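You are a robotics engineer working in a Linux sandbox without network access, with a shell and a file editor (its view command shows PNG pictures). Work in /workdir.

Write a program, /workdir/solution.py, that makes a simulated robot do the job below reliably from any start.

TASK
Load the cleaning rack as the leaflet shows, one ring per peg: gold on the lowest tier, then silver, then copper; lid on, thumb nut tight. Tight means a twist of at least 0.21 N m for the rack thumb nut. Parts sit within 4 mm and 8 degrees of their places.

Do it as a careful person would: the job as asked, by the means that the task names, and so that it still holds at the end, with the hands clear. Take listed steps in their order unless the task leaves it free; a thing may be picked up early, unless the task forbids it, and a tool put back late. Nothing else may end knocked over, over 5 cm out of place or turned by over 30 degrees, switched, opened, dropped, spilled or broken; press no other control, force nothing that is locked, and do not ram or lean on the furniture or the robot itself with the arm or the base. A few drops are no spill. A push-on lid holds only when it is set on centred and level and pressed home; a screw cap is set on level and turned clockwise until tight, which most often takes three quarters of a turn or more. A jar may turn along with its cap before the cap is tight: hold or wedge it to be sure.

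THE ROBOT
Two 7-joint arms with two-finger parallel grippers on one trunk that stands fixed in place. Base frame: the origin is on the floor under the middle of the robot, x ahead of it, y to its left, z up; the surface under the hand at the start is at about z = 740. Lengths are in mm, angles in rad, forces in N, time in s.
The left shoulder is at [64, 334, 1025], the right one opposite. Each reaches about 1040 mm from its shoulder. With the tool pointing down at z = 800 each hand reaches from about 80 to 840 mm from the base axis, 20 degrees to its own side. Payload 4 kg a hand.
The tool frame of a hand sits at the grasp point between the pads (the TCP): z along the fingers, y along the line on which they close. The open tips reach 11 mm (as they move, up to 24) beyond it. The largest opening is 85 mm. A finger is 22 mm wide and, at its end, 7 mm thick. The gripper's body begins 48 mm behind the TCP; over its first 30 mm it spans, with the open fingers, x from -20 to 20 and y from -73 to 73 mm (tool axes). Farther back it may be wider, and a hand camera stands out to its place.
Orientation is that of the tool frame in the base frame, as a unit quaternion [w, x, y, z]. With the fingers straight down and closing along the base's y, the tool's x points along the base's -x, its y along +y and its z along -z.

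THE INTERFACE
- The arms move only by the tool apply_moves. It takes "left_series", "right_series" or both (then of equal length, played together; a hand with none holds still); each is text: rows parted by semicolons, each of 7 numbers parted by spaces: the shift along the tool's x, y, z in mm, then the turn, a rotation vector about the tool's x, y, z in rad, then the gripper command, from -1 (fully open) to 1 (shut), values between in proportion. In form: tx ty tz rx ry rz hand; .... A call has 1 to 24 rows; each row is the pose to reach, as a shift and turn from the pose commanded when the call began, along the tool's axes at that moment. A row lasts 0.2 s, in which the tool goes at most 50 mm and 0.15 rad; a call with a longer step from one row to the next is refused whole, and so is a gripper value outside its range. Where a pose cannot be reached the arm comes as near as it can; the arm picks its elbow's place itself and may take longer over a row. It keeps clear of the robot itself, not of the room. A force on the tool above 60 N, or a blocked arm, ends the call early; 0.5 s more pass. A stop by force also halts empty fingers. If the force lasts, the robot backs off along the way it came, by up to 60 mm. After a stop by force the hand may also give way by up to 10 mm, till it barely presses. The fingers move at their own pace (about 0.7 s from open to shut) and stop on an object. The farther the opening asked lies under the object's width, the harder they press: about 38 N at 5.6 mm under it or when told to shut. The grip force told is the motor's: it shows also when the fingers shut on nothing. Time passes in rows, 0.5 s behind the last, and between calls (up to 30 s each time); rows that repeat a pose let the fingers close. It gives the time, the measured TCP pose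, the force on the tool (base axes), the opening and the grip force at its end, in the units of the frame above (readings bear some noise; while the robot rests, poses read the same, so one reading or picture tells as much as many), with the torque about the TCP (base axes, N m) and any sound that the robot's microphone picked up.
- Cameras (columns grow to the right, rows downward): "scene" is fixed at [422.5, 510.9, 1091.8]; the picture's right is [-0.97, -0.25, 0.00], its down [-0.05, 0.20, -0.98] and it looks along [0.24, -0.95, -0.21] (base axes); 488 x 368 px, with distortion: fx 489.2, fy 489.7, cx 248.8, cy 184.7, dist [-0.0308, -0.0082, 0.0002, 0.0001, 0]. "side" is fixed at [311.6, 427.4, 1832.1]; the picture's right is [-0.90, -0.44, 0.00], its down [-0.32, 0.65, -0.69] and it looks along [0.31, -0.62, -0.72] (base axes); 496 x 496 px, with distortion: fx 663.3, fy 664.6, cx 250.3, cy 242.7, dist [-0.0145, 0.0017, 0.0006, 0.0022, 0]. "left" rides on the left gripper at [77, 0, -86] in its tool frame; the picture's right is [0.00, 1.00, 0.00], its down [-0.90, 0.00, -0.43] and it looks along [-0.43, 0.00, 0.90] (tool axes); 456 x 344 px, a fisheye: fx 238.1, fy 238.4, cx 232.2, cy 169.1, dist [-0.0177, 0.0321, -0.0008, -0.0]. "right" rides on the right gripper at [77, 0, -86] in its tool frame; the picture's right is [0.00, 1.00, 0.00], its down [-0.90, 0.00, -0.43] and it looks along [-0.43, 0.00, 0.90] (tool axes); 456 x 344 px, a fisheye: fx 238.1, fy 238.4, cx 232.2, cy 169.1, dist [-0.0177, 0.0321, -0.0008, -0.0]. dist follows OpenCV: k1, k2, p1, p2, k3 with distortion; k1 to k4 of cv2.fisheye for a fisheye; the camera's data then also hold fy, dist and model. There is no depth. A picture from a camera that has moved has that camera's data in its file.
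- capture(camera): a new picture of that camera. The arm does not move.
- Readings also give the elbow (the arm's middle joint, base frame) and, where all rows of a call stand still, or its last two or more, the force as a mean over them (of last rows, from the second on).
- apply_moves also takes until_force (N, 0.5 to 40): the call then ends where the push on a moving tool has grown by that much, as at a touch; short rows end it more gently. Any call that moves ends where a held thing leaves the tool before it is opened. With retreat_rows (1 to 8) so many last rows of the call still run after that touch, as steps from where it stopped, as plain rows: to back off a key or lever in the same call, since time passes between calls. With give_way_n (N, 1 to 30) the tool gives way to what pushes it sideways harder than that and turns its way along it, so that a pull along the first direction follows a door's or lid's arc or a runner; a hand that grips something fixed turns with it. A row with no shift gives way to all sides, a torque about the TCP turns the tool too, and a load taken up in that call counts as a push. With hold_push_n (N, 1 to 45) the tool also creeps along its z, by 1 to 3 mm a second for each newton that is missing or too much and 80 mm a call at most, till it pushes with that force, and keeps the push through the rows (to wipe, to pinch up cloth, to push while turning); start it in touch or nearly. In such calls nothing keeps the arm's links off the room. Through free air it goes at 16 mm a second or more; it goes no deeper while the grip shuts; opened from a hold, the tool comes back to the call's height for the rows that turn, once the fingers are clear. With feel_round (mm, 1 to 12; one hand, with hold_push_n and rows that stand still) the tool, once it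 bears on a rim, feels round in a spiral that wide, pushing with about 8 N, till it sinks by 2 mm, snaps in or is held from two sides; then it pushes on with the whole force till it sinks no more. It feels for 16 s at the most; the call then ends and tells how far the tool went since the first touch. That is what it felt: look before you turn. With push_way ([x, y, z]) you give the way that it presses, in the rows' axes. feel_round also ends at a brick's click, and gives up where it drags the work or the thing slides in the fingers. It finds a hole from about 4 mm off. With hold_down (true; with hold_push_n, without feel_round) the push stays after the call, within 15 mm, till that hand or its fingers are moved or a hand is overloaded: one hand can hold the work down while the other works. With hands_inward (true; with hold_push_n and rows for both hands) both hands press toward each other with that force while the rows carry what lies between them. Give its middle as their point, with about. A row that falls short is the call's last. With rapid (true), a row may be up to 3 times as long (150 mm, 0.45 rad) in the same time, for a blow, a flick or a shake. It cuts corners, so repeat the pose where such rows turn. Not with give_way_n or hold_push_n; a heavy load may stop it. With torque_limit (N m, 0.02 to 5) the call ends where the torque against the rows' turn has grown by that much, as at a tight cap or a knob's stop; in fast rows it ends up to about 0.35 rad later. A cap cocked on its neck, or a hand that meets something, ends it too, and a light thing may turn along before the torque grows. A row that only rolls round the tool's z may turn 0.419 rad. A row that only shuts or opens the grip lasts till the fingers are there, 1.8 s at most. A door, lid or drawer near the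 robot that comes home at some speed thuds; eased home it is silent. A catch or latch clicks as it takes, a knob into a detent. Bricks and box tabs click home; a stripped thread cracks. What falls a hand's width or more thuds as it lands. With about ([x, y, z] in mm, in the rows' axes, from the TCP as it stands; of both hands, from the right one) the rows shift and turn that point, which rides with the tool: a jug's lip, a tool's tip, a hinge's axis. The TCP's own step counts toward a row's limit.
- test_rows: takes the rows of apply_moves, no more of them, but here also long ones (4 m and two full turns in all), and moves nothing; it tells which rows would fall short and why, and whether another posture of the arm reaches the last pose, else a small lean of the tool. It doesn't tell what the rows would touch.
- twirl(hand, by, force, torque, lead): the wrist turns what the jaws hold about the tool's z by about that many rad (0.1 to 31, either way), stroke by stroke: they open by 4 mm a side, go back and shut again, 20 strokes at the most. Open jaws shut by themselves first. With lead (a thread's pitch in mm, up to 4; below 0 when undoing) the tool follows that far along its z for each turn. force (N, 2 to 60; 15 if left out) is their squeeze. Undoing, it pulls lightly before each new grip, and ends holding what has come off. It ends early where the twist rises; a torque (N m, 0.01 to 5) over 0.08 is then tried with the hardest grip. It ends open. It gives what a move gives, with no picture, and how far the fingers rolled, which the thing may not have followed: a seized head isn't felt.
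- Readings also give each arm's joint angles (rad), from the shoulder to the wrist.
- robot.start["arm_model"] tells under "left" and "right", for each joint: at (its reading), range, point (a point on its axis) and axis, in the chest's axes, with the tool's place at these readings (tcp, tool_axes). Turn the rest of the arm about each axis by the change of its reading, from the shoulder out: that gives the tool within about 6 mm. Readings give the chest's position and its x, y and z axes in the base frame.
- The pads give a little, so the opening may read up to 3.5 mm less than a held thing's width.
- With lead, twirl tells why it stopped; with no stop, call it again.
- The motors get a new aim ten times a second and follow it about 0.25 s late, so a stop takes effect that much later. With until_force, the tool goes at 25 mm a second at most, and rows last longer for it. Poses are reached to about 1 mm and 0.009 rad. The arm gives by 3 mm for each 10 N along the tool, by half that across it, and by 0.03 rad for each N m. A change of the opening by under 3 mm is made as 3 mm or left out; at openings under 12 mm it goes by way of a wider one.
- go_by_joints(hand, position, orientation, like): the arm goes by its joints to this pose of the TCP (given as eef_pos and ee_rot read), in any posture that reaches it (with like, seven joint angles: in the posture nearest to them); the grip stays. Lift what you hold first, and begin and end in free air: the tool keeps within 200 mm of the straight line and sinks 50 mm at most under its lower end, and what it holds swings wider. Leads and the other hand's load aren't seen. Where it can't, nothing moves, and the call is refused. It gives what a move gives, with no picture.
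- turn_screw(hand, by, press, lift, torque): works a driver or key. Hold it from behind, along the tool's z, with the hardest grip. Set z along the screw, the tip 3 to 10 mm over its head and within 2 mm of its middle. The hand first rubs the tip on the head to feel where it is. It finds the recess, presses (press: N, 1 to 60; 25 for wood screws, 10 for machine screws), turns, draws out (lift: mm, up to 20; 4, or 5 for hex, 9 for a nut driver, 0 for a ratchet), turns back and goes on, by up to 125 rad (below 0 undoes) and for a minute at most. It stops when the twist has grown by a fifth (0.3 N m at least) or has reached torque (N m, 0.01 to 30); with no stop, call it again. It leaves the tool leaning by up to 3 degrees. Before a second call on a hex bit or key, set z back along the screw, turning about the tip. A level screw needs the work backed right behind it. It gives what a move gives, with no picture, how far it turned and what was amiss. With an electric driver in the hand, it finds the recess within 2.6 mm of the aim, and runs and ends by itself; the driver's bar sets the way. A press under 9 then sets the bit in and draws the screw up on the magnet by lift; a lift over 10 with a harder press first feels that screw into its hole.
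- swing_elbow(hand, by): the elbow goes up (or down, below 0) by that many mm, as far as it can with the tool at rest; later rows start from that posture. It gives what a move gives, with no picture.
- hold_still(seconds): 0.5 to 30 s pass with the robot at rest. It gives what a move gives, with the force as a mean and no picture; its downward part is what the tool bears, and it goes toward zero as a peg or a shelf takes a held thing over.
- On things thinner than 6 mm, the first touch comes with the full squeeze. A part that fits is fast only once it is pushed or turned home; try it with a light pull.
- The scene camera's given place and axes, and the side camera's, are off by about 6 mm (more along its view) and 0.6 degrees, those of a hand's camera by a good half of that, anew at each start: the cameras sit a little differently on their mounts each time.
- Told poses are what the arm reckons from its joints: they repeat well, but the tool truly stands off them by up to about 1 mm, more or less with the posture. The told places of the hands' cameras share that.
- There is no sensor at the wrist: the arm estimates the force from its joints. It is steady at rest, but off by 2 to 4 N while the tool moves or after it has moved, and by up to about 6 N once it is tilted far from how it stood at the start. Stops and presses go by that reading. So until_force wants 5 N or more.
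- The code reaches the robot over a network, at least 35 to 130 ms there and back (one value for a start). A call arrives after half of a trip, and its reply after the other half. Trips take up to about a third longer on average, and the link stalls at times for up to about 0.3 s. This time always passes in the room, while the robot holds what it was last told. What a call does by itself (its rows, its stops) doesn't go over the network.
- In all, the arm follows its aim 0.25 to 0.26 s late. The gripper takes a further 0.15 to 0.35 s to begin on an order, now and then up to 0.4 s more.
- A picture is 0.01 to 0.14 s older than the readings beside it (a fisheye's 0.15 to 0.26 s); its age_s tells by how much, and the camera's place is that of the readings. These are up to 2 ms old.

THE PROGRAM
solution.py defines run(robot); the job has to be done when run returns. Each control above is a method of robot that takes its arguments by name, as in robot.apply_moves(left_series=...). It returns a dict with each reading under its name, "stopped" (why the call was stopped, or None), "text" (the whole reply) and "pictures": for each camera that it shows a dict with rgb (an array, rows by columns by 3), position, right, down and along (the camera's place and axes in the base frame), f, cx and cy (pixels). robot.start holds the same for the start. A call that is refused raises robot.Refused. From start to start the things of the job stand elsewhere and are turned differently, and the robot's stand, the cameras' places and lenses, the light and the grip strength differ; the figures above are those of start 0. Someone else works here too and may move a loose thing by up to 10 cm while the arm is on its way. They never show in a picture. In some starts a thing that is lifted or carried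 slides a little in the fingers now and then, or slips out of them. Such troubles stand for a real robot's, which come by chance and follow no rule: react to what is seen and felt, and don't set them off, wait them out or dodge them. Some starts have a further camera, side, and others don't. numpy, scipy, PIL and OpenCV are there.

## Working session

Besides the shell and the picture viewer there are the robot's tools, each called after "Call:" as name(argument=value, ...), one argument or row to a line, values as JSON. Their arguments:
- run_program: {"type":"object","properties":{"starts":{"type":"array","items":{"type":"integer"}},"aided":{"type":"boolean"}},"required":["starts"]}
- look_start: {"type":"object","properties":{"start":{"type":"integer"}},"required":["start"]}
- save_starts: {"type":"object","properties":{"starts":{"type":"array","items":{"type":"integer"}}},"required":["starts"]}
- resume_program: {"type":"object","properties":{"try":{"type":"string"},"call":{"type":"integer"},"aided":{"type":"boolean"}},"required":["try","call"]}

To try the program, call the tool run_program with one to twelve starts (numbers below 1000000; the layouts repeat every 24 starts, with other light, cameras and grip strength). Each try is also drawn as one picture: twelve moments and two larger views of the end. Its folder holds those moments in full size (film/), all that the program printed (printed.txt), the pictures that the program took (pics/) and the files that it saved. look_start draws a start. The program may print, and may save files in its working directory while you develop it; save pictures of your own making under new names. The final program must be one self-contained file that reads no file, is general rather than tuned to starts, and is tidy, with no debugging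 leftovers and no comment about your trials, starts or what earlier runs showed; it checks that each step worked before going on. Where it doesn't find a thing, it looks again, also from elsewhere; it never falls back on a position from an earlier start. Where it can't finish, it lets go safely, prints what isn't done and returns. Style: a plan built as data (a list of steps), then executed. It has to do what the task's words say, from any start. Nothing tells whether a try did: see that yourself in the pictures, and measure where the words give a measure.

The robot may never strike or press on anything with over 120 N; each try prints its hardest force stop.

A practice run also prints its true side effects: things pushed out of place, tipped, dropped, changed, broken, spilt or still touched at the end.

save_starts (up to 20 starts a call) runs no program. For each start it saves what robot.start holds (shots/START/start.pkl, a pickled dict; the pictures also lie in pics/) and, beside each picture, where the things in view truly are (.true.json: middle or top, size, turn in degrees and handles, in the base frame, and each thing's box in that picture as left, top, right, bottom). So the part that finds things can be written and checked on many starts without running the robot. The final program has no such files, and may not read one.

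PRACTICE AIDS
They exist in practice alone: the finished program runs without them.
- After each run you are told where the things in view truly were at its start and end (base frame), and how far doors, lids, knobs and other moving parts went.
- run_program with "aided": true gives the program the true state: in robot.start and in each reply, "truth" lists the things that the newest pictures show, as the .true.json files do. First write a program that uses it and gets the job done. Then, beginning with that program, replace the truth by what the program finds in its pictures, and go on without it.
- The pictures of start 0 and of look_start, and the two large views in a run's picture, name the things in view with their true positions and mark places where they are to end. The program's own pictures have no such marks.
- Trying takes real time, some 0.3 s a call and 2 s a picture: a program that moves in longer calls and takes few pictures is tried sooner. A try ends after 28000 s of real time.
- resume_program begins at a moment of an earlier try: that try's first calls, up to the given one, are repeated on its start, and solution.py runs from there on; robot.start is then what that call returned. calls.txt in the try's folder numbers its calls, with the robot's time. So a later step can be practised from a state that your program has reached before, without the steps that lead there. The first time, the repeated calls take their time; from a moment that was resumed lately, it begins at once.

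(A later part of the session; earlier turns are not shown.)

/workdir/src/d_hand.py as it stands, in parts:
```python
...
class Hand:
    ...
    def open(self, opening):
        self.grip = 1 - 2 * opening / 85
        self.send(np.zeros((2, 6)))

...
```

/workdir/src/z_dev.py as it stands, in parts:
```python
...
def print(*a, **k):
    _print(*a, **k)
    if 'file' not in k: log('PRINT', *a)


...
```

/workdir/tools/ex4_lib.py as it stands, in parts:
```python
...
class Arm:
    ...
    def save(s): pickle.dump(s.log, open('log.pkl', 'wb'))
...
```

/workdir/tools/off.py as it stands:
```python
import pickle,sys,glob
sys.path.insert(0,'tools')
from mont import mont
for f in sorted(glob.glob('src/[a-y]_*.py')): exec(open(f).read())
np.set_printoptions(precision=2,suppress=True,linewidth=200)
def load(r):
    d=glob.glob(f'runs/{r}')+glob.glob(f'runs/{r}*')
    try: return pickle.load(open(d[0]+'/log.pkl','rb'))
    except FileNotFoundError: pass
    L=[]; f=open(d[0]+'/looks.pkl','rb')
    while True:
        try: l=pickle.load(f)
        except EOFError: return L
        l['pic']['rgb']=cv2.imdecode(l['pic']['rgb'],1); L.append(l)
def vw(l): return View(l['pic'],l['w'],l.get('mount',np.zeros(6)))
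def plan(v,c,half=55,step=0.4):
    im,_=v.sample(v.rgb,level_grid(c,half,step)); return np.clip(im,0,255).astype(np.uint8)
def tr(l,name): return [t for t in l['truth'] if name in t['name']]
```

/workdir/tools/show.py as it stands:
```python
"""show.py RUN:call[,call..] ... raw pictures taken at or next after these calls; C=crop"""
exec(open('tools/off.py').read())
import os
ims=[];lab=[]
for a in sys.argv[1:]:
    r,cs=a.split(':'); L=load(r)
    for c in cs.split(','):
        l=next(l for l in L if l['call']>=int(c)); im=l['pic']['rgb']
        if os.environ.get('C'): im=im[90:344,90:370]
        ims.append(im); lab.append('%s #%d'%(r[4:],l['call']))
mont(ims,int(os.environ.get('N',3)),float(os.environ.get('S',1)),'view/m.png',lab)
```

```bash
cd /workdir; cat src/d_hand.py src/e_bench.py src/g_plan.py
```

```text
class Setback(Exception):
    """Something did not go as meant."""


def pose_of(reply, side):
    return (np.array(reply[f'{side}_eef_pos'], float),
            Rotation.from_quat(np.roll(reply[f'{side}_ee_rot'], -1)).as_matrix())


def line(start, end, step):
    """Poses from start to end that are close enough together to be rows."""
    shift, twist = end[0] - start[0], turn_between(start[1], end[1])
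    count = max(1, int(np.ceil(max(np.linalg.norm(shift) / step, np.linalg.norm(twist) / 0.12))))
    return [(start[0] + shift * k / count, start[1] @ turn(twist * k / count)) for k in range(1, count + 1)]


def series(rows):
    return '; '.join(' '.join(f'{value:.4f}' for value in row) for row in rows)


def radial(point):
    return bearing(point - SHOULDER)


def within_reach(place, axes):
    return 255 < np.linalg.norm(place - WRIST * axes[:, 2] - SHOULDER) < 728


def lowest_corner(width):
    """The lowest point of a leaning hand's fingertips, in tool axes."""
    return np.array([-11.0, 0.0, tip_reach(width)])


def clearance(place, axes, opening, things):
    """Least gap between the hand at this pose and upright cylinders, each (middle, radius, top)."""
    half, tip = opening / 2, tip_reach(opening)
    boxes = np.array([[(-11, half, tip - 20), (11, half + 10, tip)], [(-11, half, -48), (11, half + 16, tip - 20)],
                      [(-19, half, -48), (19, half + 27, tip - 42)], [(-20, 0, -90), (20, 66, -48)],
                      [(-42, 0, -WRIST), (42, 44, -78)], [(0, 0, -120), (100, 25, -72)]])
    points = np.vstack([at(middle, z) + share * radius * spoke(np.arange(0, 360, 15.0))
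                        for middle, radius, top in things for share in (0.5, 1) for z in np.arange(top, TABLE, -8)])
    local = (points - place) @ axes
    local[:, 1] = np.abs(local[:, 1])
    gaps = np.maximum(boxes[:, 0] - local[:, None], local[:, None] - boxes[:, 1])
    return (np.linalg.norm(gaps.clip(0), axis=2) + gaps.max(axis=2).clip(None, 0)).min()


class Hand:
    """The right hand, moved in the base frame."""

    def __init__(self, robot):
        self.robot, self.mount, self.grip = robot, np.zeros(6), 0.0
        self.note(robot.start)

    def note(self, reply):
        self.place, self.axes = pose_of(reply, 'right')
        self.opening, self.joints = reply['right_gripper_width'], np.array(reply['right_joint angles'])
        self.twist, self.stopped = reply['right_moment'][2], reply['stopped']

    def send(self, rows, **options):
        self.note(self.robot.apply_moves(right_series=series([*row, self.grip] for row in rows), **options))

    def miss(self, place, axes):
        return np.linalg.norm(place - self.place) + 100 * np.linalg.norm(turn_between(self.axes, axes))

    def follow(self, *poses, step=40.0, **options):
        """Goes in straight lines through the poses, until something stops it."""
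        path = [(self.place, self.axes)]
        for pose in poses:
            path += line(path[-1], pose, step)
        for first in range(1, len(path), 24):
            batch = path[first:first + 24]
            self.send([[*self.axes.T @ (place - self.place), *turn_between(self.axes, axes)] for place, axes in batch], **options)
            if self.stopped or self.miss(*batch[-1]) > 12:
                return

    def go(self, *poses, **options):
        """Follows the poses and comes to rest at the last, which has to be reached."""
        self.follow(*poses, poses[-1], **options)
        if not self.stopped and 3 < self.miss(*poses[-1]) < 25:
            self.follow(poses[-1], poses[-1], **options)
        if self.stopped or self.miss(*poses[-1]) > 5:
            raise Setback(self.stopped or 'the arm fell short')

    def rise(self):
        if self.place[2] < CRUISE - 3:
            self.go((at(self.place, CRUISE), self.axes))

    def travel(self, place, axes):
        """Up, across above everything, and gently down."""
        self.rise()
        if self.is_wound():
            self.unwind()
        self.go((at(place, max(place[2], CRUISE)), axes))
        if place[2] < CRUISE - 1:
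            self.go((place, axes), step=15, until_force=12)

    def lower(self, depth, step, force, shift=(0, 0)):
        """Steps aside by the shift, then sinks until it touches; tells whether it went the whole depth."""
        start, axes = self.place + at(shift, 0), self.axes
        self.follow((start, axes), (start, axes), (start - depth * UP, axes), step=step, until_force=force)
        return self.place[2] < start[2] - depth + 2

    def open(self, opening):
        self.grip = 1 - 2 * opening / 85
        self.send(np.zeros((2, 6)))

    def roll(self, angle, lift=0.0, step=0.2, **options):
        """Lifts, then turns about the fingers."""
        angles = np.linspace(0, angle, int(abs(angle) / step) + 2)[int(lift == 0):]
        self.send([[0, 0, -lift, 0, 0, turned] for turned in angles], **options)

    def is_wound(self):
        flipped = self.joints[5] < -0.5 and abs(self.joints[4]) > 1.0
        return flipped or np.abs(self.joints[[2, 4, 6]]).max() > 1.8

    def unwind(self):
        """Takes up the plain posture; a flipped wrist is first brought round by a steep lean and a high elbow."""
        plain = dict(hand='right', position=HOME.tolist(), like=[0.0, 0.3, 0.0, 1.8, 0.0, 0.6, 0.0],
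                     orientation=np.roll(Rotation.from_matrix(attitude(0, 25)).as_quat(), 1).tolist())
        self.follow((HOME, self.axes))
        try:
            self.note(self.robot.go_by_joints(**plain))
        except self.robot.Refused:
            self.follow((HOME, attitude(0, 60)))
            self.note(self.robot.swing_elbow(hand='right', by=400))
            self.note(self.robot.go_by_joints(**plain))

    def look(self):
        return View(self.robot.capture(camera='right')['pictures']['right'], self.opening, self.mount)

    def look_from(self, point, heading, lean, height=None):
        """A picture from straight above the point, with the hand at cruising height unless a camera height is given."""
        axes = attitude(heading, lean)
        place = at(point, height or 0.0) - axes @ CAMERA
        self.travel(place if height else at(place, CRUISE), axes)
        return self.look()


@dataclass(frozen=True)
class Kind:
    spot: object
    count: int
    radius: float
    height: float
    floors: tuple  # heights at which its underside may lie, the usual one first
    grip: float  # height of the fingertips above its underside
    width: float  # thickness at the grip


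KINDS = {
    'tier': Kind(spot_tiers, 3, TIER_RADIUS, TIER_HEIGHT, (TABLE,), 14.0, 2 * HUB_RADIUS),
    'lid': Kind(spot_lids, 1, TIER_RADIUS, LID_HEIGHT, (TABLE,), 5.0, 2 * HUB_RADIUS),
    'nut': Kind(spot_nuts, 1, NUT_RADIUS, NUT_HEIGHT, (TABLE, TABLE + PAD_HEIGHT), 3.0, 2 * NUT_RADIUS),
    'ring': Kind(spot_rings, 9, RING_RADIUS, RING_HEIGHT, (TABLE + POST_HEIGHT, TABLE + PAD_HEIGHT, TABLE), -3.5, 2 * RING_RADIUS),
}


@dataclass(frozen=True)
class Grasp:
    heading: float
    width: float
    height: float = 0.0  # of the fingertips above the point taken
    aside: float = 0.0  # how far to the left of that point they close
    spread: float = 14.0  # how much wider they come down

    def pose(self, point):
        axes = attitude(self.heading, LEAN)
        return point + self.height * UP + self.aside * spoke(self.heading + 90) - axes @ lowest_corner(self.width), axes


def grasp_for(name, heading, side=0):
    """Across the part, or by a ring's wall on that side."""
    if side:
        return Grasp(heading, RING_RADIUS - RING_BORE, 3.0, side * (RING_RADIUS + RING_BORE) / 2, 7.0)
    return Grasp(heading, KINDS[name].width, KINDS[name].grip)


def seat(layers):
    """Height at which the next part rests on a rack with so many layers."""
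    return TABLE + BASE_HEIGHT + TIER_HEIGHT * min(layers, 3) + LID_HEIGHT * (layers == 4)


def spot_rack(view, centre, reach, layers):
    """Sightings of the uppermost layer of a rack with so many layers."""
    spot = (spot_stands, spot_tiers, spot_tiers, spot_tiers, spot_lids)[layers]
    return spot(view, at(centre, seat(layers - 1) if layers else TABLE), reach)


def clearest(sightings, least=0.0):
    return max((part for part in sightings if part.score > least), key=lambda part: part.score, default=None)


def merge(sightings):
    """One part for each cluster of sightings on the bench, the surest first."""
    clusters = []
    for part in sorted(sightings, key=lambda part: -part.score):
        if (part.place[:2] > BENCH[0]).all() and (part.place[:2] < BENCH[1]).all():
            home = next((cluster for cluster in clusters if apart(cluster[0].place, part.place) < 16), None)
            clusters.append([part]) if home is None else home.append(part)
    parts = [replace(cluster[0], score=np.linalg.norm([part.score for part in cluster[:3]])) for cluster in clusters]
    return sorted((part for part in parts if part.score > 0.22), key=lambda part: -part.score)


@dataclass(frozen=True)
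class Step:
    goal: str
    act: object
    done: object = None
    details: tuple = ()


PLAN = [
    Step('hands ready', Job.make_ready),
    Step('parts found', Job.survey),
    Step('camera calibrated', Job.calibrate),
    Step('parts located', Job.survey),
    *(step for layers, metal in enumerate(('gold', 'silver', 'copper'), 1) for step in (
        Step(f'tier {layers} on the rod', Job.stack, Job.has_layers, (layers,)),
        *(Step(f'{metal} ring {count} on its peg', Job.load_peg, Job.has_rings, (metal, count)) for count in (1, 2, 3)),
        Step(f'tier {layers} in line', Job.line_up))),
    Step('lid on', Job.stack, Job.has_layers, (4,)),
    Step('lid in line', Job.line_up),
    Step('thumb nut on the rod', Job.start_nut, Job.has_nut),
    Step('thumb nut tight', Job.tighten, Job.is_tight),
]
ATTEMPTS = 8


def carry_out(job, step):
    for job.attempt in range(ATTEMPTS):
        try:
            if job.attempt:
                job.recover()
                if step.done and step.done(job, *step.details):
                    return True
            step.act(job, *step.details)
            if step.done is None or step.done(job, *step.details):
                return True
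            raise Setback('the check failed')
        except (Setback, job.robot.Refused) as trouble:
            print(f'{step.goal}: not yet ({trouble})')
    return False


def run(robot):
    job = Job(robot)
    undone = list(PLAN)
    while undone and carry_out(job, undone[0]):
        undone.pop(0)
    try:
        job.withdraw()
    except (Setback, robot.Refused) as trouble:
        print(f'The hand could not withdraw: {trouble}')
    if undone:
        print('Not done: ' + ', '.join(step.goal for step in undone))
    else:
        print(f'The rack is loaded and the nut took {job.tightness:.2f} N m.')
```

```bash
cd /workdir; ls runs/043_start2022; grep -n -B25 -A6 "does not go down the peg" runs/043_start2022/out.txt | cut -c1-220 | head -80
```

```text
calls.txt
film
film.png
looks.pkl
moves.txt
out.txt
pics
printed.txt
solution.py
states.pkl
61-  270 #136 inspect L 1 tier[ 723.4 -397.1  752. ] 0.85 h-0.9 t115 e[-1.6 -1.1  0. ] rod [ 0.6 -0.1] e [-1.1 -1.2] free 0 nut False
62-  270 #136 == tier 1 in line
63-  270 #136 == tier 2 on the rod
64-  272 #138   sight tier[ 813.4 -590.6  740. ] 0.91 h-2.9 t1 e[-1.6 -1.6  0. ]
65-  280 #141   sight tier[ 813.9 -590.3  740. ] 0.68 h-0.9 t1 e[-1.1 -1.3  0. ]
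66-  280 #141  pinpoint True tier[ 813.9 -590.3  740. ] 0.96 h-0.9 t1 e[-1.1 -1.3  0. ] swing 9.91 
67-  284 #143   lower [0.1 0.2] 33.48 True z 779.70
68-  285 #144  pinch 15.80 
69-  289 #147   inspect L 1 tier[ 724.3 -397.2  752. ] 0.80 h-0.4 t115 e[-0.7 -1.2  0. ] rod [ 0.5 -0.2] e [-0.1 -1.3] free 0 nut False
70-  291 #149   regard tier[ 725.  -398.7  905. ] 0.96 h-0.9 t130 e[-1.  -0.7 -0. ] hold [-19.1   1.4  35.9] tilt 0
71-  294 #150   lower [-0.1  1.3] 25.98 True z 918.10
72-  299 #151   lower  22.26 True z 896.30
73-  303 #152   lower  77.46 False z 823.20
74-  306 #154  thread
75-  308 #156 inspect L 2 tier[ 724.6 -397.4  783. ] 0.96 h-0.8 t114 e[-1.4 -1.4  0. ] rod [-0.1 -0.3] e [-1.6 -1.7] free 3 nut False
76-  308 #156 == silver ring 1 on its peg
77-  310 #158   sight silver[ 638.8 -232.   756. ] 0.84 h2.0 t0 e[-1.2 -2.   0. ]
78-  318 #161   sight silver[ 638.7 -231.4  756. ] 0.95 h0.0 t0 e[-1.3 -1.4  0. ]
79-  318 #161  pinpoint True silver[ 638.7 -231.4  756. ] 1.35 h2.4 t0 e[-1.3 -1.4  0. ] swing -14.97 
80-  322 #163   lower [0.3 1.6] 34.66 True z 777.60
81-  323 #164  pinch 22.00 
82-  327 #167  inspect L 2 tier[ 724.4 -397.4  783. ] 0.97 h-0.8 t114 e[-1.6 -1.4  0. ] rod [-0.3 -0. ] e [-1.9 -1.4] free 3 nut False
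83-  335 #170  regard silver[ 704.2 -422.3  813.5] 1.35 h2.4 t-54 e[-0.8 -1.3 -0.5] hold [-9.6  0.3 20.3] tilt 0
84-  335 #172   DROP ring at [-18.2 -24.5  64.8] load_peg
85-  340 #173  lower [ 2.3 -0.1] 23 False z 826.50
86:  340 #173 PRINT silver ring 1 on its peg: not yet (the ring does not go down the peg)
87-  349 #177  unwind [ -5.  16.  -2. 103.  -1.  37.   4.]
88-  363 #189  survey rack tier[ 725.4 -397.1  783. ] 1.34 h-0.1 t113 e[-0.6 -2.1  0. ] ((tier, 527, -531, 1.30), (lid, 581, -387, 1.50), (nut, 827, -295, 0.60), (nut, 754, -288, 0.40), (silver, 749, -284, 1.20), (silver
89-  363 #189 recover
90-  366 #191 inspect L 2 tier[ 724.2 -394.9  783. ] 0.95 h-0.9 t113 e[-1.8  0.1  0. ] rod [ 0.2 -1. ] e [-1.6  0.1] free 2 nut False
91-  366 #191 == silver ring 2 on its peg
92-  368 #193   sight silver[ 748.6 -284.   756. ] 0.79 h4.6 t0 e[-1.4 -2.   0. ]
```

```bash
cd /workdir; for s in 2026 2038; do echo == $s; grep -n -B5 -A1 "does not go down the peg" runs/043_start$s/out.txt | cut -c1-200; done; echo; grep -n -B8 -A1 "does not go down the rod" runs/043_start2018/out.txt | cut -c1-200; cat src/z_dev.py | sed -n 95,171p
```

```text
== 2026
97-  374 #201  pinch 22.10 
98-  378 #204  inspect L 2 tier[ 717.5 -376.2  783. ] 0.96 h-1.1 t117 e[-0.5 -1.2  0. ] rod [ 0.1 -0.1] e [-1.4 -1.3] free 3 nut False
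99-  387 #207  regard silver[ 703.2 -349.2  813.4] 1.26 h-2.2 t63 e[-0.8 -0.2 -1.6] hold [-8.5  1.9 22. ] tilt 3
100-  387 #209   DROP ring at [-14.4  28.3  67.7] load_peg
101-  391 #210  lower [0.2 1.4] 23 False z 830.00
102:  391 #210 PRINT silver ring 1 on its peg: not yet (the ring does not go down the peg)
103-  400 #214  unwind [ -2.  16.   1. 103.  -3.  37.   5.]
== 2038
33-  144 #76  pinch 22.40 
34-  148 #79  inspect L 1 tier[ 770.1 -348.5  752. ] 0.92 h0.7 t1 e[-0.9 -1.5  0. ] rod [ 0.1 -0.4] e [-0.9 -1.8] free 3 nut False
35-  157 #82  regard gold[ 754.6 -323.3  782.9] 1.18 h-0.2 t59 e[-1.4 -0.3 -0.1] hold [-8.2  1.5 22.5] tilt 1
36-  157 #84   DROP ring at [-15.8  26.9  43.1] load_peg
37-  161 #85  lower [-0.8  1.8] 23 False z 805.60
38:  161 #85 PRINT gold ring 1 on its peg: not yet (the ring does not go down the peg)
39-  172 #89  unwind [ -4.  16.  -1. 103.  -1.  36.   4.]

39-  180 #96   regard tier[ 746.1 -331.1  862.9] 0.58 h0.2 t124 e[ 4.1 -2.1 11.9] hold [-13.3   1.5  29.5] tilt 9
40-  198 #97   NOTE  ['the right tool went since the first touch: [1.4, 0.0, -0.3]']
41-  200 #98   lower  6.36 False z 893.60
42-  200 #99   regard tier[ 746.8 -330.7  862.6] 0.58 h0.2 t124 e[ 3.8 -1.7 10.6] hold [-13.6   1.5  29.2] tilt 9
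43-  217 #100   NOTE  ['the right tool went since the first touch: [-2.0, 0.0, -2.1]']
44-  219 #101   lower  4.62 False z 890.70
45-  219 #102   regard tier[ 744.6 -330.3  859.7] 0.58 h0.2 t124 e[ 2.6 -2.3  9.7] hold [-13.8   1.6  29.1] tilt 7
46-  228 #103   NOTE  ['the right tool went since the first touch: [3.5, -1.0, -81.3]']
47:  228 #103 PRINT tier 1 on the rod: not yet (the tier does not go down the rod)
48-  233 #106  unwind [ -2.  16.   1. 103.  -3.  36.   5.]
    return (j.rod - t[0]['centre'])[:2] if t else ''


def _rackstate(j):
    return [(t['name'].split()[-2 if 'ring' in t['name'] else -1], t['foot_top_z'][0], t['yaw'], t['tilt']) for t in DEV['truth'] if apart(t['centre'], j.rack.place) < 40][-4:]


_trace(Job, 'survey', lambda j, r: ('rack', j.rack, [(p.metal or p.kind, int(p.place[0]), int(p.place[1]), round(float(p.score), 1)) for p in j.loose]))
_trace(Job, 'calibrate', lambda j, r: (j.hand.mount[:3], 1000 * j.hand.mount[3:]))
_trace(Job, 'sight', lambda j, r, *a: (r,))
_trace(Job, 'inspect', lambda j, r, *a: ('L', j.layers, j.rack, 'rod', (j.rod - j.rack.place)[:2], 'e', _rod(j), 'free', len(j.free_pegs), 'nut', j.nut_on, *[('STRAY', p) for p in j.loose if j.is_stray(p)]))
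_trace(Job, 'pinpoint', lambda j, r, p, g: (r, p, 'swing', wrap(g.heading - radial(p.place)), 'wall' * bool(g.aside)))
_trace(Job, 'regard', lambda j, r, *a: (replace(j.load, place=j.underside()), 'hold', j.load.place, 'tilt', (_near(replace(j.load, place=j.underside())) or {}).get('tilt')))
_trace(Job, 'pinch', lambda j, r, *a: (j.hand.opening, 'touched %.1f' % r if r else ''))
_trace(Hand, 'lower', lambda h, r, d, *a: (np.array(a[2])[:2] if a[2:] else '', d, r, 'z', h.place[2]))
for _n in ('put_down', 'recover', 'turn_top', 'make_room', 'thread'): _trace(Job, _n, lambda j, r, *a: ())
for _n in ('stack', 'load_peg', 'start_nut', 'make_ready', 'withdraw', 'line_up'): _trace(Job, _n, show=False)
_trace(Hand, 'unwind', lambda h, r: (np.degrees(h.joints).round(),))
_trace(Job, 'tighten', lambda j, r: ('turns', j.turns, 'tightness', j.tightness))
PLAN = [replace(s, act=getattr(Job, s.act.__name__)) for s in PLAN]
_carry_out, _run, _print, _init = carry_out, run, print, Job.__init__


def _newinit(self, robot):
    _init(self, robot); DEV['job'] = self
    if RESUME: RESUME(self)


Job.__init__ = _newinit


def carry_out(job, step):
    log('==', step.goal)
    with open('states.pkl', 'ab') as f:
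        pickle.dump((step.goal, DEV['calls'], {k: ([vars(p) for p in v] if k == 'loose' else vars(v) if isinstance(v, Part) else v) for k, v in vars(job).items() if k not in ('robot', 'hand')}, job.hand.mount, job.hand.grip), f)
    return _carry_out(job, step)


def print(*a, **k):
    _print(*a, **k)
    if 'file' not in k: log('PRINT', *a)


def run(robot):
    t = time.process_time()
    try:
        _run(Proxy(robot))
    except Exception:
        log('CRASH', traceback.format_exc()); raise
    log('END looks', DEV['looks'], 'cpu', time.process_time() - t)


RESUME = None


def _plant(job, metal, r, a):
    job.bring_forward(job.nearest_peg()); job.fetch('ring', metal); job.inspect()
    swing = job.nearest_peg(); heading = radial(job.rack.place) + swing + a
    h = radial(job.rack.place) + np.clip(swing + a, -60, 60)
    job.carry(job.rack.place - r * spoke(heading) + (PLATE + 50) * UP, h)
    job.hand.lower(42, 3, 5)
    job.let_go(6)
    job.survey(); job.inspect()


def _shove(self, x, y):
    self.inspect(); hand = self.hand; spot = np.array([x, y, 0.])
    self.pinch(at(self.rod, seat(4) + 2), Grasp(radial(self.rod), 2 * ROD_RADIUS))
    lifted = hand.place + 14 * UP
    hand.follow((lifted, hand.axes), (lifted, hand.axes), (lifted + at(spot - self.rod, 0), hand.axes), step=5)
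    hand.lower(15, 2, 7); self.let_go(); self.survey()


def _hide(job):
    job.fetch('ring', 'gold'); hand = job.hand; axes = attitude(10, LEAN)
    hand.travel(np.array([772., -412., 775.]) - axes @ job.load.place, axes); hand.lower(38, 4, 7); job.let_go(8)
    _shove(job, 700, -402); job.inspect()
```

```bash
cd /workdir; grep -n -A40 "== silver ring 2" runs/043_start2038/out.txt | cut -c1-260
```

```text
108:  435 #236 == silver ring 2 on its peg
109-  436 #238   sight silver[ 748.2 -233.9  756. ] 0.79 h1.6 t0 e[-1.8 -1.9  0. ]
110-  445 #241   sight silver[ 748.4 -233.1  756. ] 0.87 h-0.9 t0 e[-1.6 -1.1  0. ]
111-  445 #241  pinpoint True silver[ 748.4 -233.1  756. ] 1.21 h1.1 t0 e[-1.6 -1.1  0. ] swing -49.99 
112-  449 #243   lower [-0.   1.4] 34.16 True z 777.40
113-  450 #244  pinch 22.00 
114-  455 #247  inspect L 2 tier[ 767.9 -348.1  783. ] 0.96 h-0.2 t117 e[-2.1 -0.1  0. ] rod [-0.3 -0.3] e [-1.4 -0.4] free 2 nut False
115-  455 #249  DROP ring at [-31.6  17.5 182.4] load_peg
116-  459 #250  NOTE INJECTED drop []
117-  459 #250 PRINT silver ring 2 on its peg: not yet (INJECTED drop)
118-  466 #253  unwind [ -3.  16.   0. 102.  -2.  37.   5.]
119-  481 #265  survey rack tier[ 768.  -348.9  783. ] 0.94 h2.5 t117 e[-1.  -0.9  2. ] ((tier, 552, -510, 1.20), (lid, 584, -378, 1.40), (nut, 749, -249, 0.20), (silver, 692, -127, 1.10), (copper, 748, -129, 0.90), (copper, 693, -181, 0.90), (copper, 637, -23
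120-  481 #265 recover
121-  483 #267 inspect L 2 tier[ 768.  -348.1  783. ] 0.88 h0.4 t117 e[-1.  -0.1  2. ] rod [-0.5 -0.7] e [-1.5 -0.8] free 2 nut False (STRAY, silver[ 735.2 -330.8  786. ] 0.61 h-0.0 t0 e[-1.8 -0.8  1. ])
122-  491 #270   sight silver[ 735.1 -330.9  786. ] 0.62 h-0.7 t0 e[-1.9 -0.9  1. ]
123-  491 #270  pinpoint True silver[ 735.1 -330.9  786. ] 0.61 h-0.0 t0 e[-1.9 -0.9  1. ] swing 10.01 
124-  494 #272   lower [ 0.6 -0.7] 34.66 True z 809.20
125-  496 #273  pinch 24.40 
126-  500 #277 PRINT silver ring 2 on its peg: not yet (the rack is not where it was)
127-  504 #279  unwind [ -3.  16.  -0. 103.  -2.  36.   4.]
128-  508 #285   DROP ring at [-107.1  -21.3  179.8] survey
129-  514 #286   NOTE INJECTED drop []
130-  514 #286 PRINT silver ring 2 on its peg: not yet (INJECTED drop)
131-  519 #289  unwind [ -3.  16.  -0. 103.  -2.  37.   4.]
132-  534 #301 PRINT silver ring 2 on its peg: not yet (the rack is not in sight)
133-  539 #304  unwind [ -4.  16.  -1. 103.  -2.  37.   4.]
134-  554 #316 PRINT silver ring 2 on its peg: not yet (the rack is not in sight)
135-  558 #319  unwind [ -3.  16.   0. 103.  -3.  36.   5.]
136-  573 #331 PRINT silver ring 2 on its peg: not yet (the rack is not in sight)
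137-  578 #334  unwind [ -2.  16.   2. 103.  -3.  37.   5.]
138-  593 #346 PRINT silver ring 2 on its peg: not yet (the rack is not in sight)
139-  598 #349  unwind [ -4.  16.  -1. 103.  -2.  37.   5.]
140-  614 #361 PRINT silver ring 2 on its peg: not yet (the rack is not in sight)
141-  617 #363 PRINT Not done: silver ring 2 on its peg, silver ring 3 on its peg, tier 2 in line, tier 3 on the rod, copper ring 1 on its peg, copper ring 2 on its peg, copper ring 3 on its peg, tier 3 in line, lid on, lid in line, thumb nut on the rod, thumb
142-  617 #363 END looks 114 cpu 50.84
```

```bash
cd /workdir; S=1.3 N=3 python3 tools/show.py 043_start2038:267,270,277 ; grep -n "^ *[0-9]* *#27[0-9]" runs/043_start2038/moves.txt | cut -c1-220; cat src/c_spot.py | head -100
```

```text
@dataclass(eq=False)
class Part:
    kind: str
    place: np.ndarray  # middle of the underside
    score: float
    slant: np.ndarray  # line of sight
    higher: float = 0.0  # how much higher than its place its apparent size puts it
    turn: float = 0.0  # bearing of a peg, or of an inner hole of the lid
    metal: str = None

    def at_height(self, z):
        return self.place + self.slant * (z - self.place[2])


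def discs(view, image, kind, centre, rise, reach, radii, count=1):
    """Parts near the centre that show a level circle of that size so far above their underside."""
    found = []
    for guess, edge in find_circles(view, image, centre + rise * UP, reach, radii, count if reach > 2 * max(radii) else 1):
        if edge > 0.25:
            middle, grown, share = fit_circle(view, image, guess, radii)
            score = edge * share * np.exp(-(grown / max(2.0, 3 * view.grain(middle) * (kind == 'ring'))) ** 2)
            higher = grown / (np.mean(radii) + grown) * (view.place[2] - middle[2])
            found.append(Part(kind, middle - rise * UP, score, view.slant(middle), higher))
    return [part for part in found if part.score > 0.1]


def spot_stands(view, centre, reach):
    return [stand for stand in discs(view, view.rgb, 'stand', centre, BASE_HEIGHT - 0.5, reach, [BASE_RADIUS - 0.8], 6)
            if blueness(view, stand.place + BASE_HEIGHT * UP, 12, 42) < BLUE]


def spot_tiers(view, centre, reach):
    return [replace(tier, turn=peg_bearing(view, tier.place + PLATE * UP))
            for tier in discs(view, view.blue, 'tier', centre, PLATE / 2, reach, [TIER_RADIUS], 4)
            if blueness(view, tier.place + PLATE * UP, 12, 42) > BLUE]


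def spot_nuts(view, centre, reach):
    found = []
    for nut in discs(view, view.rgb, 'nut', centre, NUT_HEIGHT - 1, reach, [NUT_RADIUS], 12):
        face, around = (tint(view, nut.place + (NUT_HEIGHT - 1) * UP, *band) for band in ((6, 12), (19, 23)))
        if face.max() < 1.5 * face.min() and face.sum() < 0.65 * around.sum():
            found.append(replace(nut, higher=nut.higher + 1))
    return found


def metal_at(view, top):
    """A ring's metal, judged by the half of its top that is least washed out by glare."""
    band = colours(view, top, *RING_FACE) + 1
    warmth = band[:, 0] / band[:, 2]
    red, green, blue = np.median(band[warmth >= np.median(warmth)], 0)
    return 'silver' if red - blue < 0.33 * red else 'gold' if green - blue > 0.52 * (red - blue) else 'copper'


def spot_rings(view, centre, reach):
    found, rise = [], RING_HEIGHT - 0.5
    for ring in discs(view, view.rgb, 'ring', centre, rise, reach, [RING_BORE, RING_RADIUS], 14):
        top = ring.place + rise * UP
        if blueness(view, top, *RING_FACE, 50) < 0.53:
            ring.score *= 0.45 + 0.55 * ridge(view, top, RING_BORE, RING_RADIUS)
            found.append(replace(ring, metal=metal_at(view, top)))
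    return found


def spot_lids(view, centre, reach):
    """Finds the lid by its holes and its bore, as its white rim may not stand out from the bench."""
    step = 0.7 * view.grain(centre)
    grid = level_grid(centre + PLATE * UP, reach + TIER_RADIUS, step)
    plan, seen = view.sample(view.grey, grid)
    dots = cv2.morphologyEx(plan, cv2.MORPH_BLACKHAT, np.ones((2 * int(3.5 / step) + 1,) * 2, np.uint8))
    seen = cv2.erode(seen.astype(np.float32), np.ones((5, 5)))
    dots = cv2.GaussianBlur(np.clip(dots - 4, 0, None) / (dots + 20), (0, 0), 0.7 / step) * seen
    edge = int(LID_HOLES[-1][0] / step) + 1
    span = len(grid) - 2 * edge

    def gather(field, angle, inward=0.0):
        corners = (np.round((radius - inward) * spoke(angle + hole)[:2] / step).astype(int) + edge for radius, hole in LID_HOLES)
        return sum(field[row:row + span, column:column + span] for column, row in corners)

    angles = np.arange(0, 60, 2.5)
    scores = np.stack([(gather(dots, a) - gather(dots, a, 6.0)) / np.maximum(gather(seen, a), 12) for a in angles])
    hub = view.sample(view.grey, grid + (LID_HEIGHT - PLATE) * UP)[0]
    bore = cv2.morphologyEx(hub, cv2.MORPH_BLACKHAT, np.ones((2 * int(7 / step) + 1,) * 2, np.uint8))
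    scores += 0.3 * np.clip(cv2.GaussianBlur(bore, (0, 0), 1.5 / step) / 70 - 1.2, 0, 1)[edge:edge + span, edge:edge + span]
    best, row, column = np.unravel_index(scores.argmax(), scores.shape)
    middle, angle = grid[row + edge, column + edge], angles[best]
    for _ in range(3):
        terms, misses = [np.diag([0.05, 0.05, 0.05, 2.0])], [np.zeros(4)]
        for radius, hole in LID_HOLES:
            offsets = grid[row:row + 2 * edge, column:column + 2 * edge] - middle - radius * spoke(angle + hole)
            weight = dots[row:row + 2 * edge, column:column + 2 * edge] ** 2 * (np.linalg.norm(offsets, axis=2) < 3.5)
            trust = np.sqrt(weight.max())
            terms.append(trust * np.c_[np.eye(2), np.radians(radius) * spoke(angle + hole + 90)[:2], radius * spoke(angle + hole)[:2]])
            misses.append(trust * np.tensordot(weight, offsets, 2)[:2] / (weight.sum() + 1e-9))
        shift = np.linalg.lstsq(np.vstack(terms), np.concatenate(misses), None)[0]
        middle, angle = middle + at(shift, 0), angle + shift[2]
    higher = shift[3] * (view.place[2] - middle[2]) + PLATE / 2
    return [Part('lid', middle - PLATE * UP, float(scores.max()), view.slant(middle), higher, angle)] if scores.max() > 0.1 else []
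```

View /workdir/view/m.png

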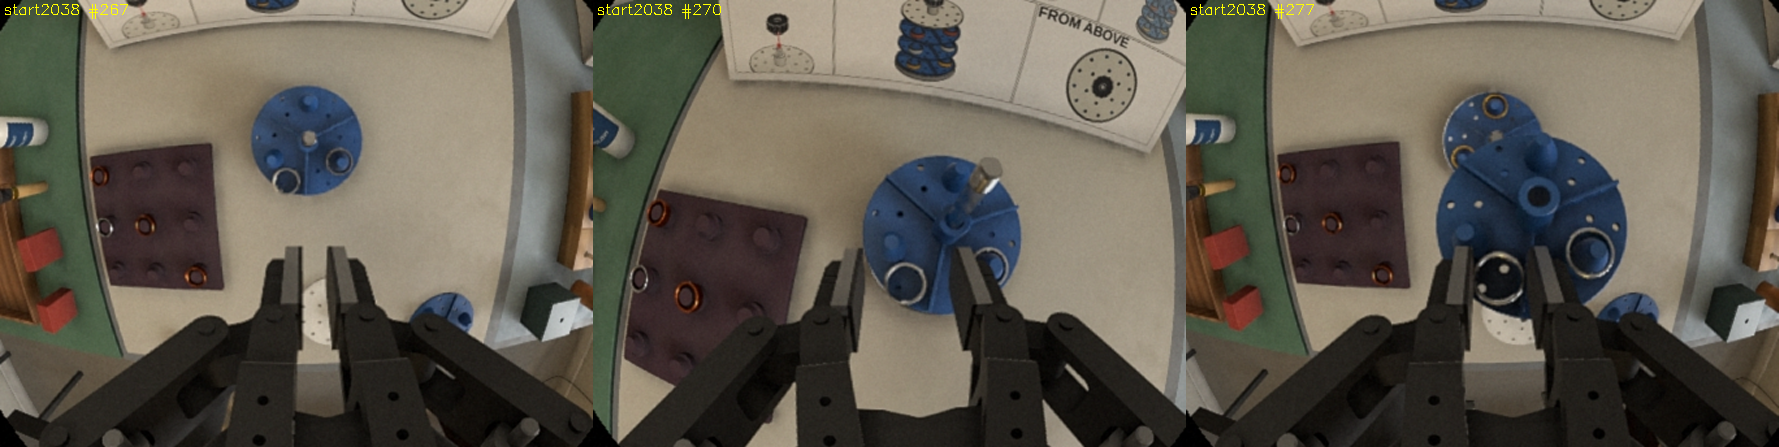

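```bash
cd /workdir; cat src/a_head.py; cat runs/03[5-9]_*/out.txt runs/04*_*/out.txt | grep -E " pinch [0-9]" | awk '{print $4}' | sort -n | uniq -c | tr '\n' ';'
```

```text
from dataclasses import dataclass, replace
from itertools import product

import cv2
import numpy as np
from scipy.optimize import least_squares
from scipy.spatial.transform import Rotation

TABLE = 740.0
TIER_RADIUS, TIER_HEIGHT, PLATE = 45.8, 31.0, 3.0
HUB_RADIUS, BORE_RADIUS = 8.0, 4.15
PEG_ORBIT, PEG_HEIGHT = 31.0, 22.5
LID_HEIGHT = 17.0
BASE_RADIUS, BASE_HEIGHT, ROD_RADIUS, ROD_HEIGHT = 48.0, 12.0, 3.5, 134.0
NUT_RADIUS, NUT_HEIGHT, NUT_BORE = 14.6, 18.0, 3.9
RING_RADIUS, RING_BORE, RING_HEIGHT, RING_FACE = 11.0, 8.9, 8.0, (9.5, 10.5)
PAD_HEIGHT, POST_HEIGHT = 8.0, 16.0
TIER_HOLES = [(r, s * a + 120 * k) for r, a in ((27.0, 38.0), (40.0, 32.0)) for s in (-1, 1) for k in range(3)]
LID_HOLES = [(22.0, 60 * k) for k in range(6)] + [(38.0, 15 + 30 * k) for k in range(12)]
ROD_TOP = TABLE + ROD_HEIGHT
THREAD_LENGTH, PITCH = 7.4, 1.25
TIGHT, SURELY_TIGHT = 0.21, 0.26
PRESS = 8.0
BLUE = 0.2  # log of blue over red, above which a thing counts as blue

UP = np.array([0.0, 0.0, 1.0])
CAMERA = np.array([77.0, 0.0, -86.0])
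SHOULDER, WRIST, UPRIGHT_REACH = np.array([62.0, -334.0, 1025.0]), 310.0, 686.0
HOME, LEFT_HOME = np.array([580.0, -350.0, 1000.0]), np.array([370.0, 280.0, 1030.0])
BENCH = np.array([[495.0, -760.0], [900.0, -20.0]])
CRUISE = ROD_TOP + 71
LEAN = 40.0  # the hand then stays clear of the rod, and its camera looks straight down between the fingers


def turn(vector):
    return Rotation.from_rotvec(vector).as_matrix()


def turn_between(a, b):
    """Rotation vector, in a's axes, that takes attitude a to attitude b."""
    return Rotation.from_matrix(a.T @ b).as_rotvec()


def attitude(heading, lean):
    """Fingers lean from straight down toward the heading, with the camera on top (degrees)."""
    return turn(np.radians(heading) * UP) @ turn([0, -np.radians(lean), 0]) @ np.diag([1.0, -1.0, -1.0])


def spoke(degrees):
    a = np.radians(degrees)
    return np.stack([np.cos(a), np.sin(a), np.zeros_like(a)], -1)


def bearing(vector):
    return np.degrees(np.arctan2(vector[1], vector[0]))


def wrap(angle, period=360.0):
    return (angle + period / 2) % period - period / 2


def at(point, z):
    return np.array([point[0], point[1], z], float)


def apart(a, b):
    return float(np.hypot(a[0] - b[0], a[1] - b[1]))


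def tip_reach(opening):
    """How far the fingertips stand beyond the TCP."""
    return np.sqrt(57.15 ** 2 - (opening / 2 - 5) ** 2) - 32.6
      1 2.20;      1 2.90;      1 3.80;      1 7.10;      5 7.50;      7 7.60;      1 7.70;      8 15.80;     20 15.90;     63 16.00;     15 16.10;     17 16.30;     13 16.40;      9 16.50;      1 16.60;      8 21.80;     17 21.90;     96 22.00;     56 22.10;      1 22.30;      7 22.40;      3 22.50;      1 22.60;      1 22.80;      1 23.20;      1 24.40;      2 29.90;      4 30.00;      2 30.10;      3 30.30;      8 30.40;
```

```bash
cd /workdir; grep -n -A45 "== thumb nut on" runs/043_start2034/out.txt | cut -c1-240; grep -n -B8 -A3 "sits badly" runs/043_start2034/out.txt | cut -c1-200
```

```text
263:  993 #565 == thumb nut on the rod
264- 1001 #569    lower [0.2 0.1] 20.04 True z 889.60
265- 1002 #570   pinch 7.50 
266- 1008 #572   lower  15 True z 890.00
267- 1012 #576   inspect L 4 lid[ 735.2 -434.1  845. ] 0.77 h0.0 t50 e[-1.8 -0.1  0. ] rod [-0.4 -1. ] e [-2.2 -2. ] free 0 nut False
268- 1012 #576  make_room
269- 1015 #578   sight nut[ 528.  -262.9  748. ] 0.95 h-1.7 t0 e[-4.  -0.9  8. ]
270- 1022 #581   sight nut[ 530.8 -263.4  740. ] 0.73 h1.1 t0 e[-1.2 -1.4  0. ]
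271- 1022 #581  pinpoint True nut[ 530.8 -263.4  740. ] 0.95 h9.9 t0 e[-1.2 -1.4  0. ] swing 0.20 
272- 1026 #583   lower [ 2.3 -0.4] 33.55 True z 768.60
273- 1028 #584  pinch 30.00 
274- 1028 #586  DROP nut at [-204.6  171.   105.6] start_nut
275- 1032 #587  NOTE INJECTED drop []
276- 1032 #587 PRINT thumb nut on the rod: not yet (INJECTED drop)
277- 1038 #591  unwind [ -4.  16.  -1. 103.  -2.  36.   5.]
278- 1052 #603  survey rack lid[ 735.9 -433.7  845. ] 1.13 h0.5 t50 e[-1.1  0.3  0. ] ((nut, 496, -357, 0.70))
279- 1052 #603 recover
280- 1054 #605 inspect L 4 lid[ 736.  -434.4  845. ] 0.77 h0.4 t50 e[-1.  -0.4  0. ] rod [0.1 0.1] e [-1.  -1.3] free 0 nut False
281- 1054 #605  make_room
282- 1057 #607   sight nut[ 497.2 -355.5  740. ] 0.21 h9.0 t0 e[-1.8  4.5  0. ]
283- 1066 #610   sight None
284- 1066 #610  pinpoint False nut[ 497.2 -355.5  740. ] 0.73 h4.5 t0 e[-1.8  4.5  0. ] swing 39.68 
285- 1066 #610 PRINT thumb nut on the rod: not yet (no loose nut can be taken)
286- 1076 #614  unwind [ -4.  16.  -1. 103.  -2.  37.   4.]
287- 1090 #626  survey rack lid[ 735.5 -433.2  845. ] 1.15 h-0.1 t50 e[-1.5  0.8  0. ] ((nut, 499, -357, 0.50), (nut, 633, -340, 0.20))
288- 1090 #626 recover
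289- 1092 #628 inspect L 4 lid[ 735.6 -433.4  845. ] 0.78 h0.4 t50 e[-1.4  0.6  0. ] rod [ 0.1 -0. ] e [-1.2 -0.5] free 0 nut False
290- 1092 #628  make_room
291- 1095 #630   sight nut[ 497.2 -355.5  740. ] 0.22 h4.9 t0 e[-1.8  4.5  0. ]
292- 1104 #633   sight None
293- 1104 #633  pinpoint False nut[ 497.2 -355.5  740. ] 0.47 h-18.4 t0 e[-1.8  4.5  0. ] swing -35.28 
294- 1113 #636   unwind [ -5.  16.  -2. 103.  -1.  37.   4.]
295- 1114 #638   sight None
296- 1114 #638  pinpoint False nut[ 633.1 -340.4  740. ] 0.22 h-10.3 t0 swing -65.00 
297- 1114 #638  make_room
298- 1114 #638 PRINT thumb nut on the rod: not yet (no loose nut can be taken)
299- 1118 #641  unwind [ -5.  16.  -2. 103.  -1.  36.   4.]
300- 1131 #653  survey rack lid[ 736.2 -434.6  845. ] 1.22 h0.4 t50 e[-0.8 -0.6  0. ] ((nut, 748, -225, 0.20))
301- 1131 #653 recover
302- 1133 #655 inspect L 4 lid[ 736. -434.  845.] 0.78 h0.7 t50 e[-1. -0.  0.] rod [0.  0.1] e [-0.9 -0.9] free 0 nut False
303- 1133 #655  make_room
304- 1135 #657   sight None
305- 1135 #657  pinpoint False nut[ 748.7 -225.9  740. ] 0.23 h7.6 t0 swing -15.00 
306- 1135 #657  make_room
307- 1135 #657 PRINT thumb nut on the rod: not yet (no loose nut can be taken)
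308- 1140 #660  unwind [ -4.  16.  -1. 103.  -2.  37.   5.]
214-  815 #458   sight copper[ 621.8 -344.9  748. ] 0.21 h1.9 t0 e[-6.2 -1.9  2. ]
215-  823 #461   sight copper[ 626.5 -344.2  756. ] 0.21 h-6.2 t0 e[-1.5 -1.2 10. ]
216-  823 #461  pinpoint True copper[ 627.  -343.9  741.8] 0.29 h6.6 t0 e[-1.  -0.9 -4.2] swing 34.95 
217-  828 #463   lower [5.3 1.3] 48.49 False z 770.20
218-  830 #465  pinch 23.20 touched 6.3
219-  836 #469  inspect L 3 tier[ 769.8 -442.6  814. ] 0.83 h0.0 t109 e[-1.2  0.4  0. ] rod [ 0.  -0.3] e [-2.2 -0.9] free 1 nut False
220-  855 #476    lower  38 True z 766.80
221-  859 #478   put_down
222:  859 #478 PRINT copper ring 3 on its peg: not yet (the ring sits badly in the fingers)
223-  864 #481  unwind [ -3.  16.  -0. 103.  -2.  36.   5.]
224-  878 #493  survey rack tier[ 769.  -443.4  814. ] 0.64 h-0.5 t110 e[-2.  -0.4  0. ] ((lid, 555, -423, 1.20), (nut, 530, -262, 1.10), (copper, 651, -421, 0.60))
225-  878 #493 recover
```

```bash
cd /workdir; ls runs/043_start2038/pics | head -5; ls runs/043_start2038/film; python3 - <<'E'
from PIL import Image
import glob
fs=sorted(glob.glob('runs/043_start2038/pics/*right.png'))
print(len(fs))
im=Image.open('start0/pics/000_scene.png'); print(im.size)
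E
cat tools/show.py
```

```text
000_left.json
000_left.png
000_right.json
000_right.png
000_scene.json
00_0s.png
01_29s.png
02_60s.png
03_98s.png
04_124s.png
05_157s.png
06_200s.png
07_250s.png
08_312s.png
09_413s.png
10_513s.png
11_617s.png
115
(488, 368)
"""show.py RUN:call[,call..] ... raw pictures taken at or next after these calls; C=crop"""
exec(open('tools/off.py').read())
import os
ims=[];lab=[]
for a in sys.argv[1:]:
    r,cs=a.split(':'); L=load(r)
    for c in cs.split(','):
        l=next(l for l in L if l['call']>=int(c)); im=l['pic']['rgb']
        if os.environ.get('C'): im=im[90:344,90:370]
        ims.append(im); lab.append('%s #%d'%(r[4:],l['call']))
mont(ims,int(os.environ.get('N',3)),float(os.environ.get('S',1)),'view/m.png',lab)
```

```bash
cd /workdir; python3 - <<'E'
from PIL import Image
im=Image.open('start0/pics/000_scene.png').convert('RGB')
im=im.crop((100,140,400,320)).resize((1500,900),Image.LANCZOS); im.save('view/m.png')
E
```

```text
(no output)
```

View /workdir/view/m.png

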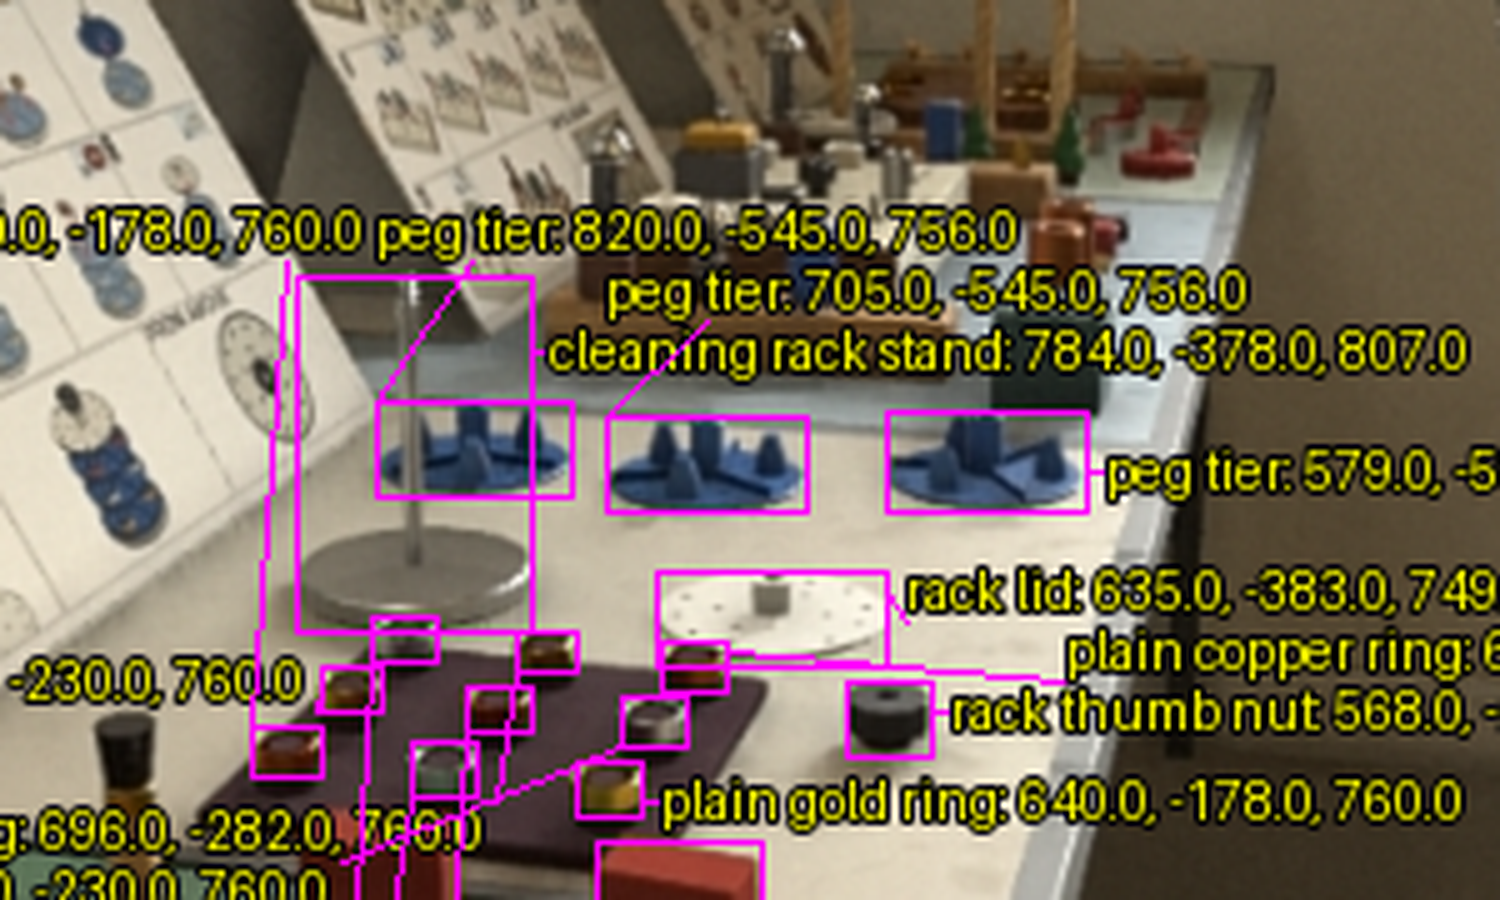

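```bash
cd /workdir; sed -n 30,58p runs/043_start2018/out.txt | cut -c1-230
```

```text
  145 #84   lower [-0.1  0.9] 33.78 True z 780.10
  147 #85  pinch 15.90 
  150 #88   inspect L 0 stand[ 741.6 -331.4  740. ] 0.49 h-2.6 t0 e[-0.4 -2.4  0. ] rod [ 0.4 -0.4] e [ 0.1 -2.7] free 0 nut False
  153 #90   regard tier[ 742.5 -333.5  914.2] 0.58 h0.2 t123 e[ 3.5 -2.5 12.2] hold [-13.4   1.9  29.3] tilt 10
  155 #91   lower [-0.5  1.8] 35.17 True z 909.80
  160 #92   lower  22.67 False z 896.00
  160 #93   regard tier[ 744.  -331.3  864.9] 0.58 h0.2 t125 e[ 4.  -2.3 12.9] hold [-13.1   1.6  29.6] tilt 11
  178 #94   NOTE  ['the right tool went since the first touch: [1.1, 0.6, -1.8]']
  180 #95   lower  6.94 False z 893.90
  180 #96   regard tier[ 746.1 -331.1  862.9] 0.58 h0.2 t124 e[ 4.1 -2.1 11.9] hold [-13.3   1.5  29.5] tilt 9
  198 #97   NOTE  ['the right tool went since the first touch: [1.4, 0.0, -0.3]']
  200 #98   lower  6.36 False z 893.60
  200 #99   regard tier[ 746.8 -330.7  862.6] 0.58 h0.2 t124 e[ 3.8 -1.7 10.6] hold [-13.6   1.5  29.2] tilt 9
  217 #100   NOTE  ['the right tool went since the first touch: [-2.0, 0.0, -2.1]']
  219 #101   lower  4.62 False z 890.70
  219 #102   regard tier[ 744.6 -330.3  859.7] 0.58 h0.2 t124 e[ 2.6 -2.3  9.7] hold [-13.8   1.6  29.1] tilt 7
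  228 #103   NOTE  ['the right tool went since the first touch: [3.5, -1.0, -81.3]']
  228 #103 PRINT tier 1 on the rod: not yet (the tier does not go down the rod)
  233 #106  unwind [ -2.  16.   1. 103.  -3.  36.   5.]
  248 #118  survey rack stand[ 744.7 -332.5  740. ] 1.12 h0.5 t0 e[-1.3 -2.5  0. ] ((tier, 688, -508, 1.60), (tier, 554, -469, 0.90), (lid, 567, -324, 1.00), (lid, 560, -379, 0.20), (nut, 555, -211, 0.40), (nut, 751, -241, 0.20), 
  248 #118 recover
  250 #120 inspect L 0 stand[ 745.2 -332.1  740. ] 0.57 h-0.9 t0 e[-0.8 -2.1  0. ] rod [-0.6 -0.9] e [-1.5 -3. ] free 0 nut False
  252 #122   inspect L 0 stand[ 745.  -332.1  740. ] 0.59 h-1.2 t0 e[-1.  -2.1  0. ] rod [0.6 0. ] e [-0.3 -2.1] free 0 nut False
  254 #124   regard tier[ 743.3 -331.1  913.3] 0.58 h0.2 t122 e[ 0.3 -2.1  4.3] hold [-15.2   1.7  27.8] tilt 2
  256 #125   lower [ 2.3 -0.9] 34.28 True z 910.00
  261 #126   lower  22.86 True z 887.60
  264 #127   lower  108.45 False z 853.30
  264 #128   regard tier[ 745.7 -331.5  822.2] 0.58 h0.2 t122 e[-0.3 -1.5  4.2] hold [-15.5   1.2  27.6] tilt 2
  288 #129   NOTE  ['the right tool went since the first touch: [-5.1, 2.3, -1.4]']
```

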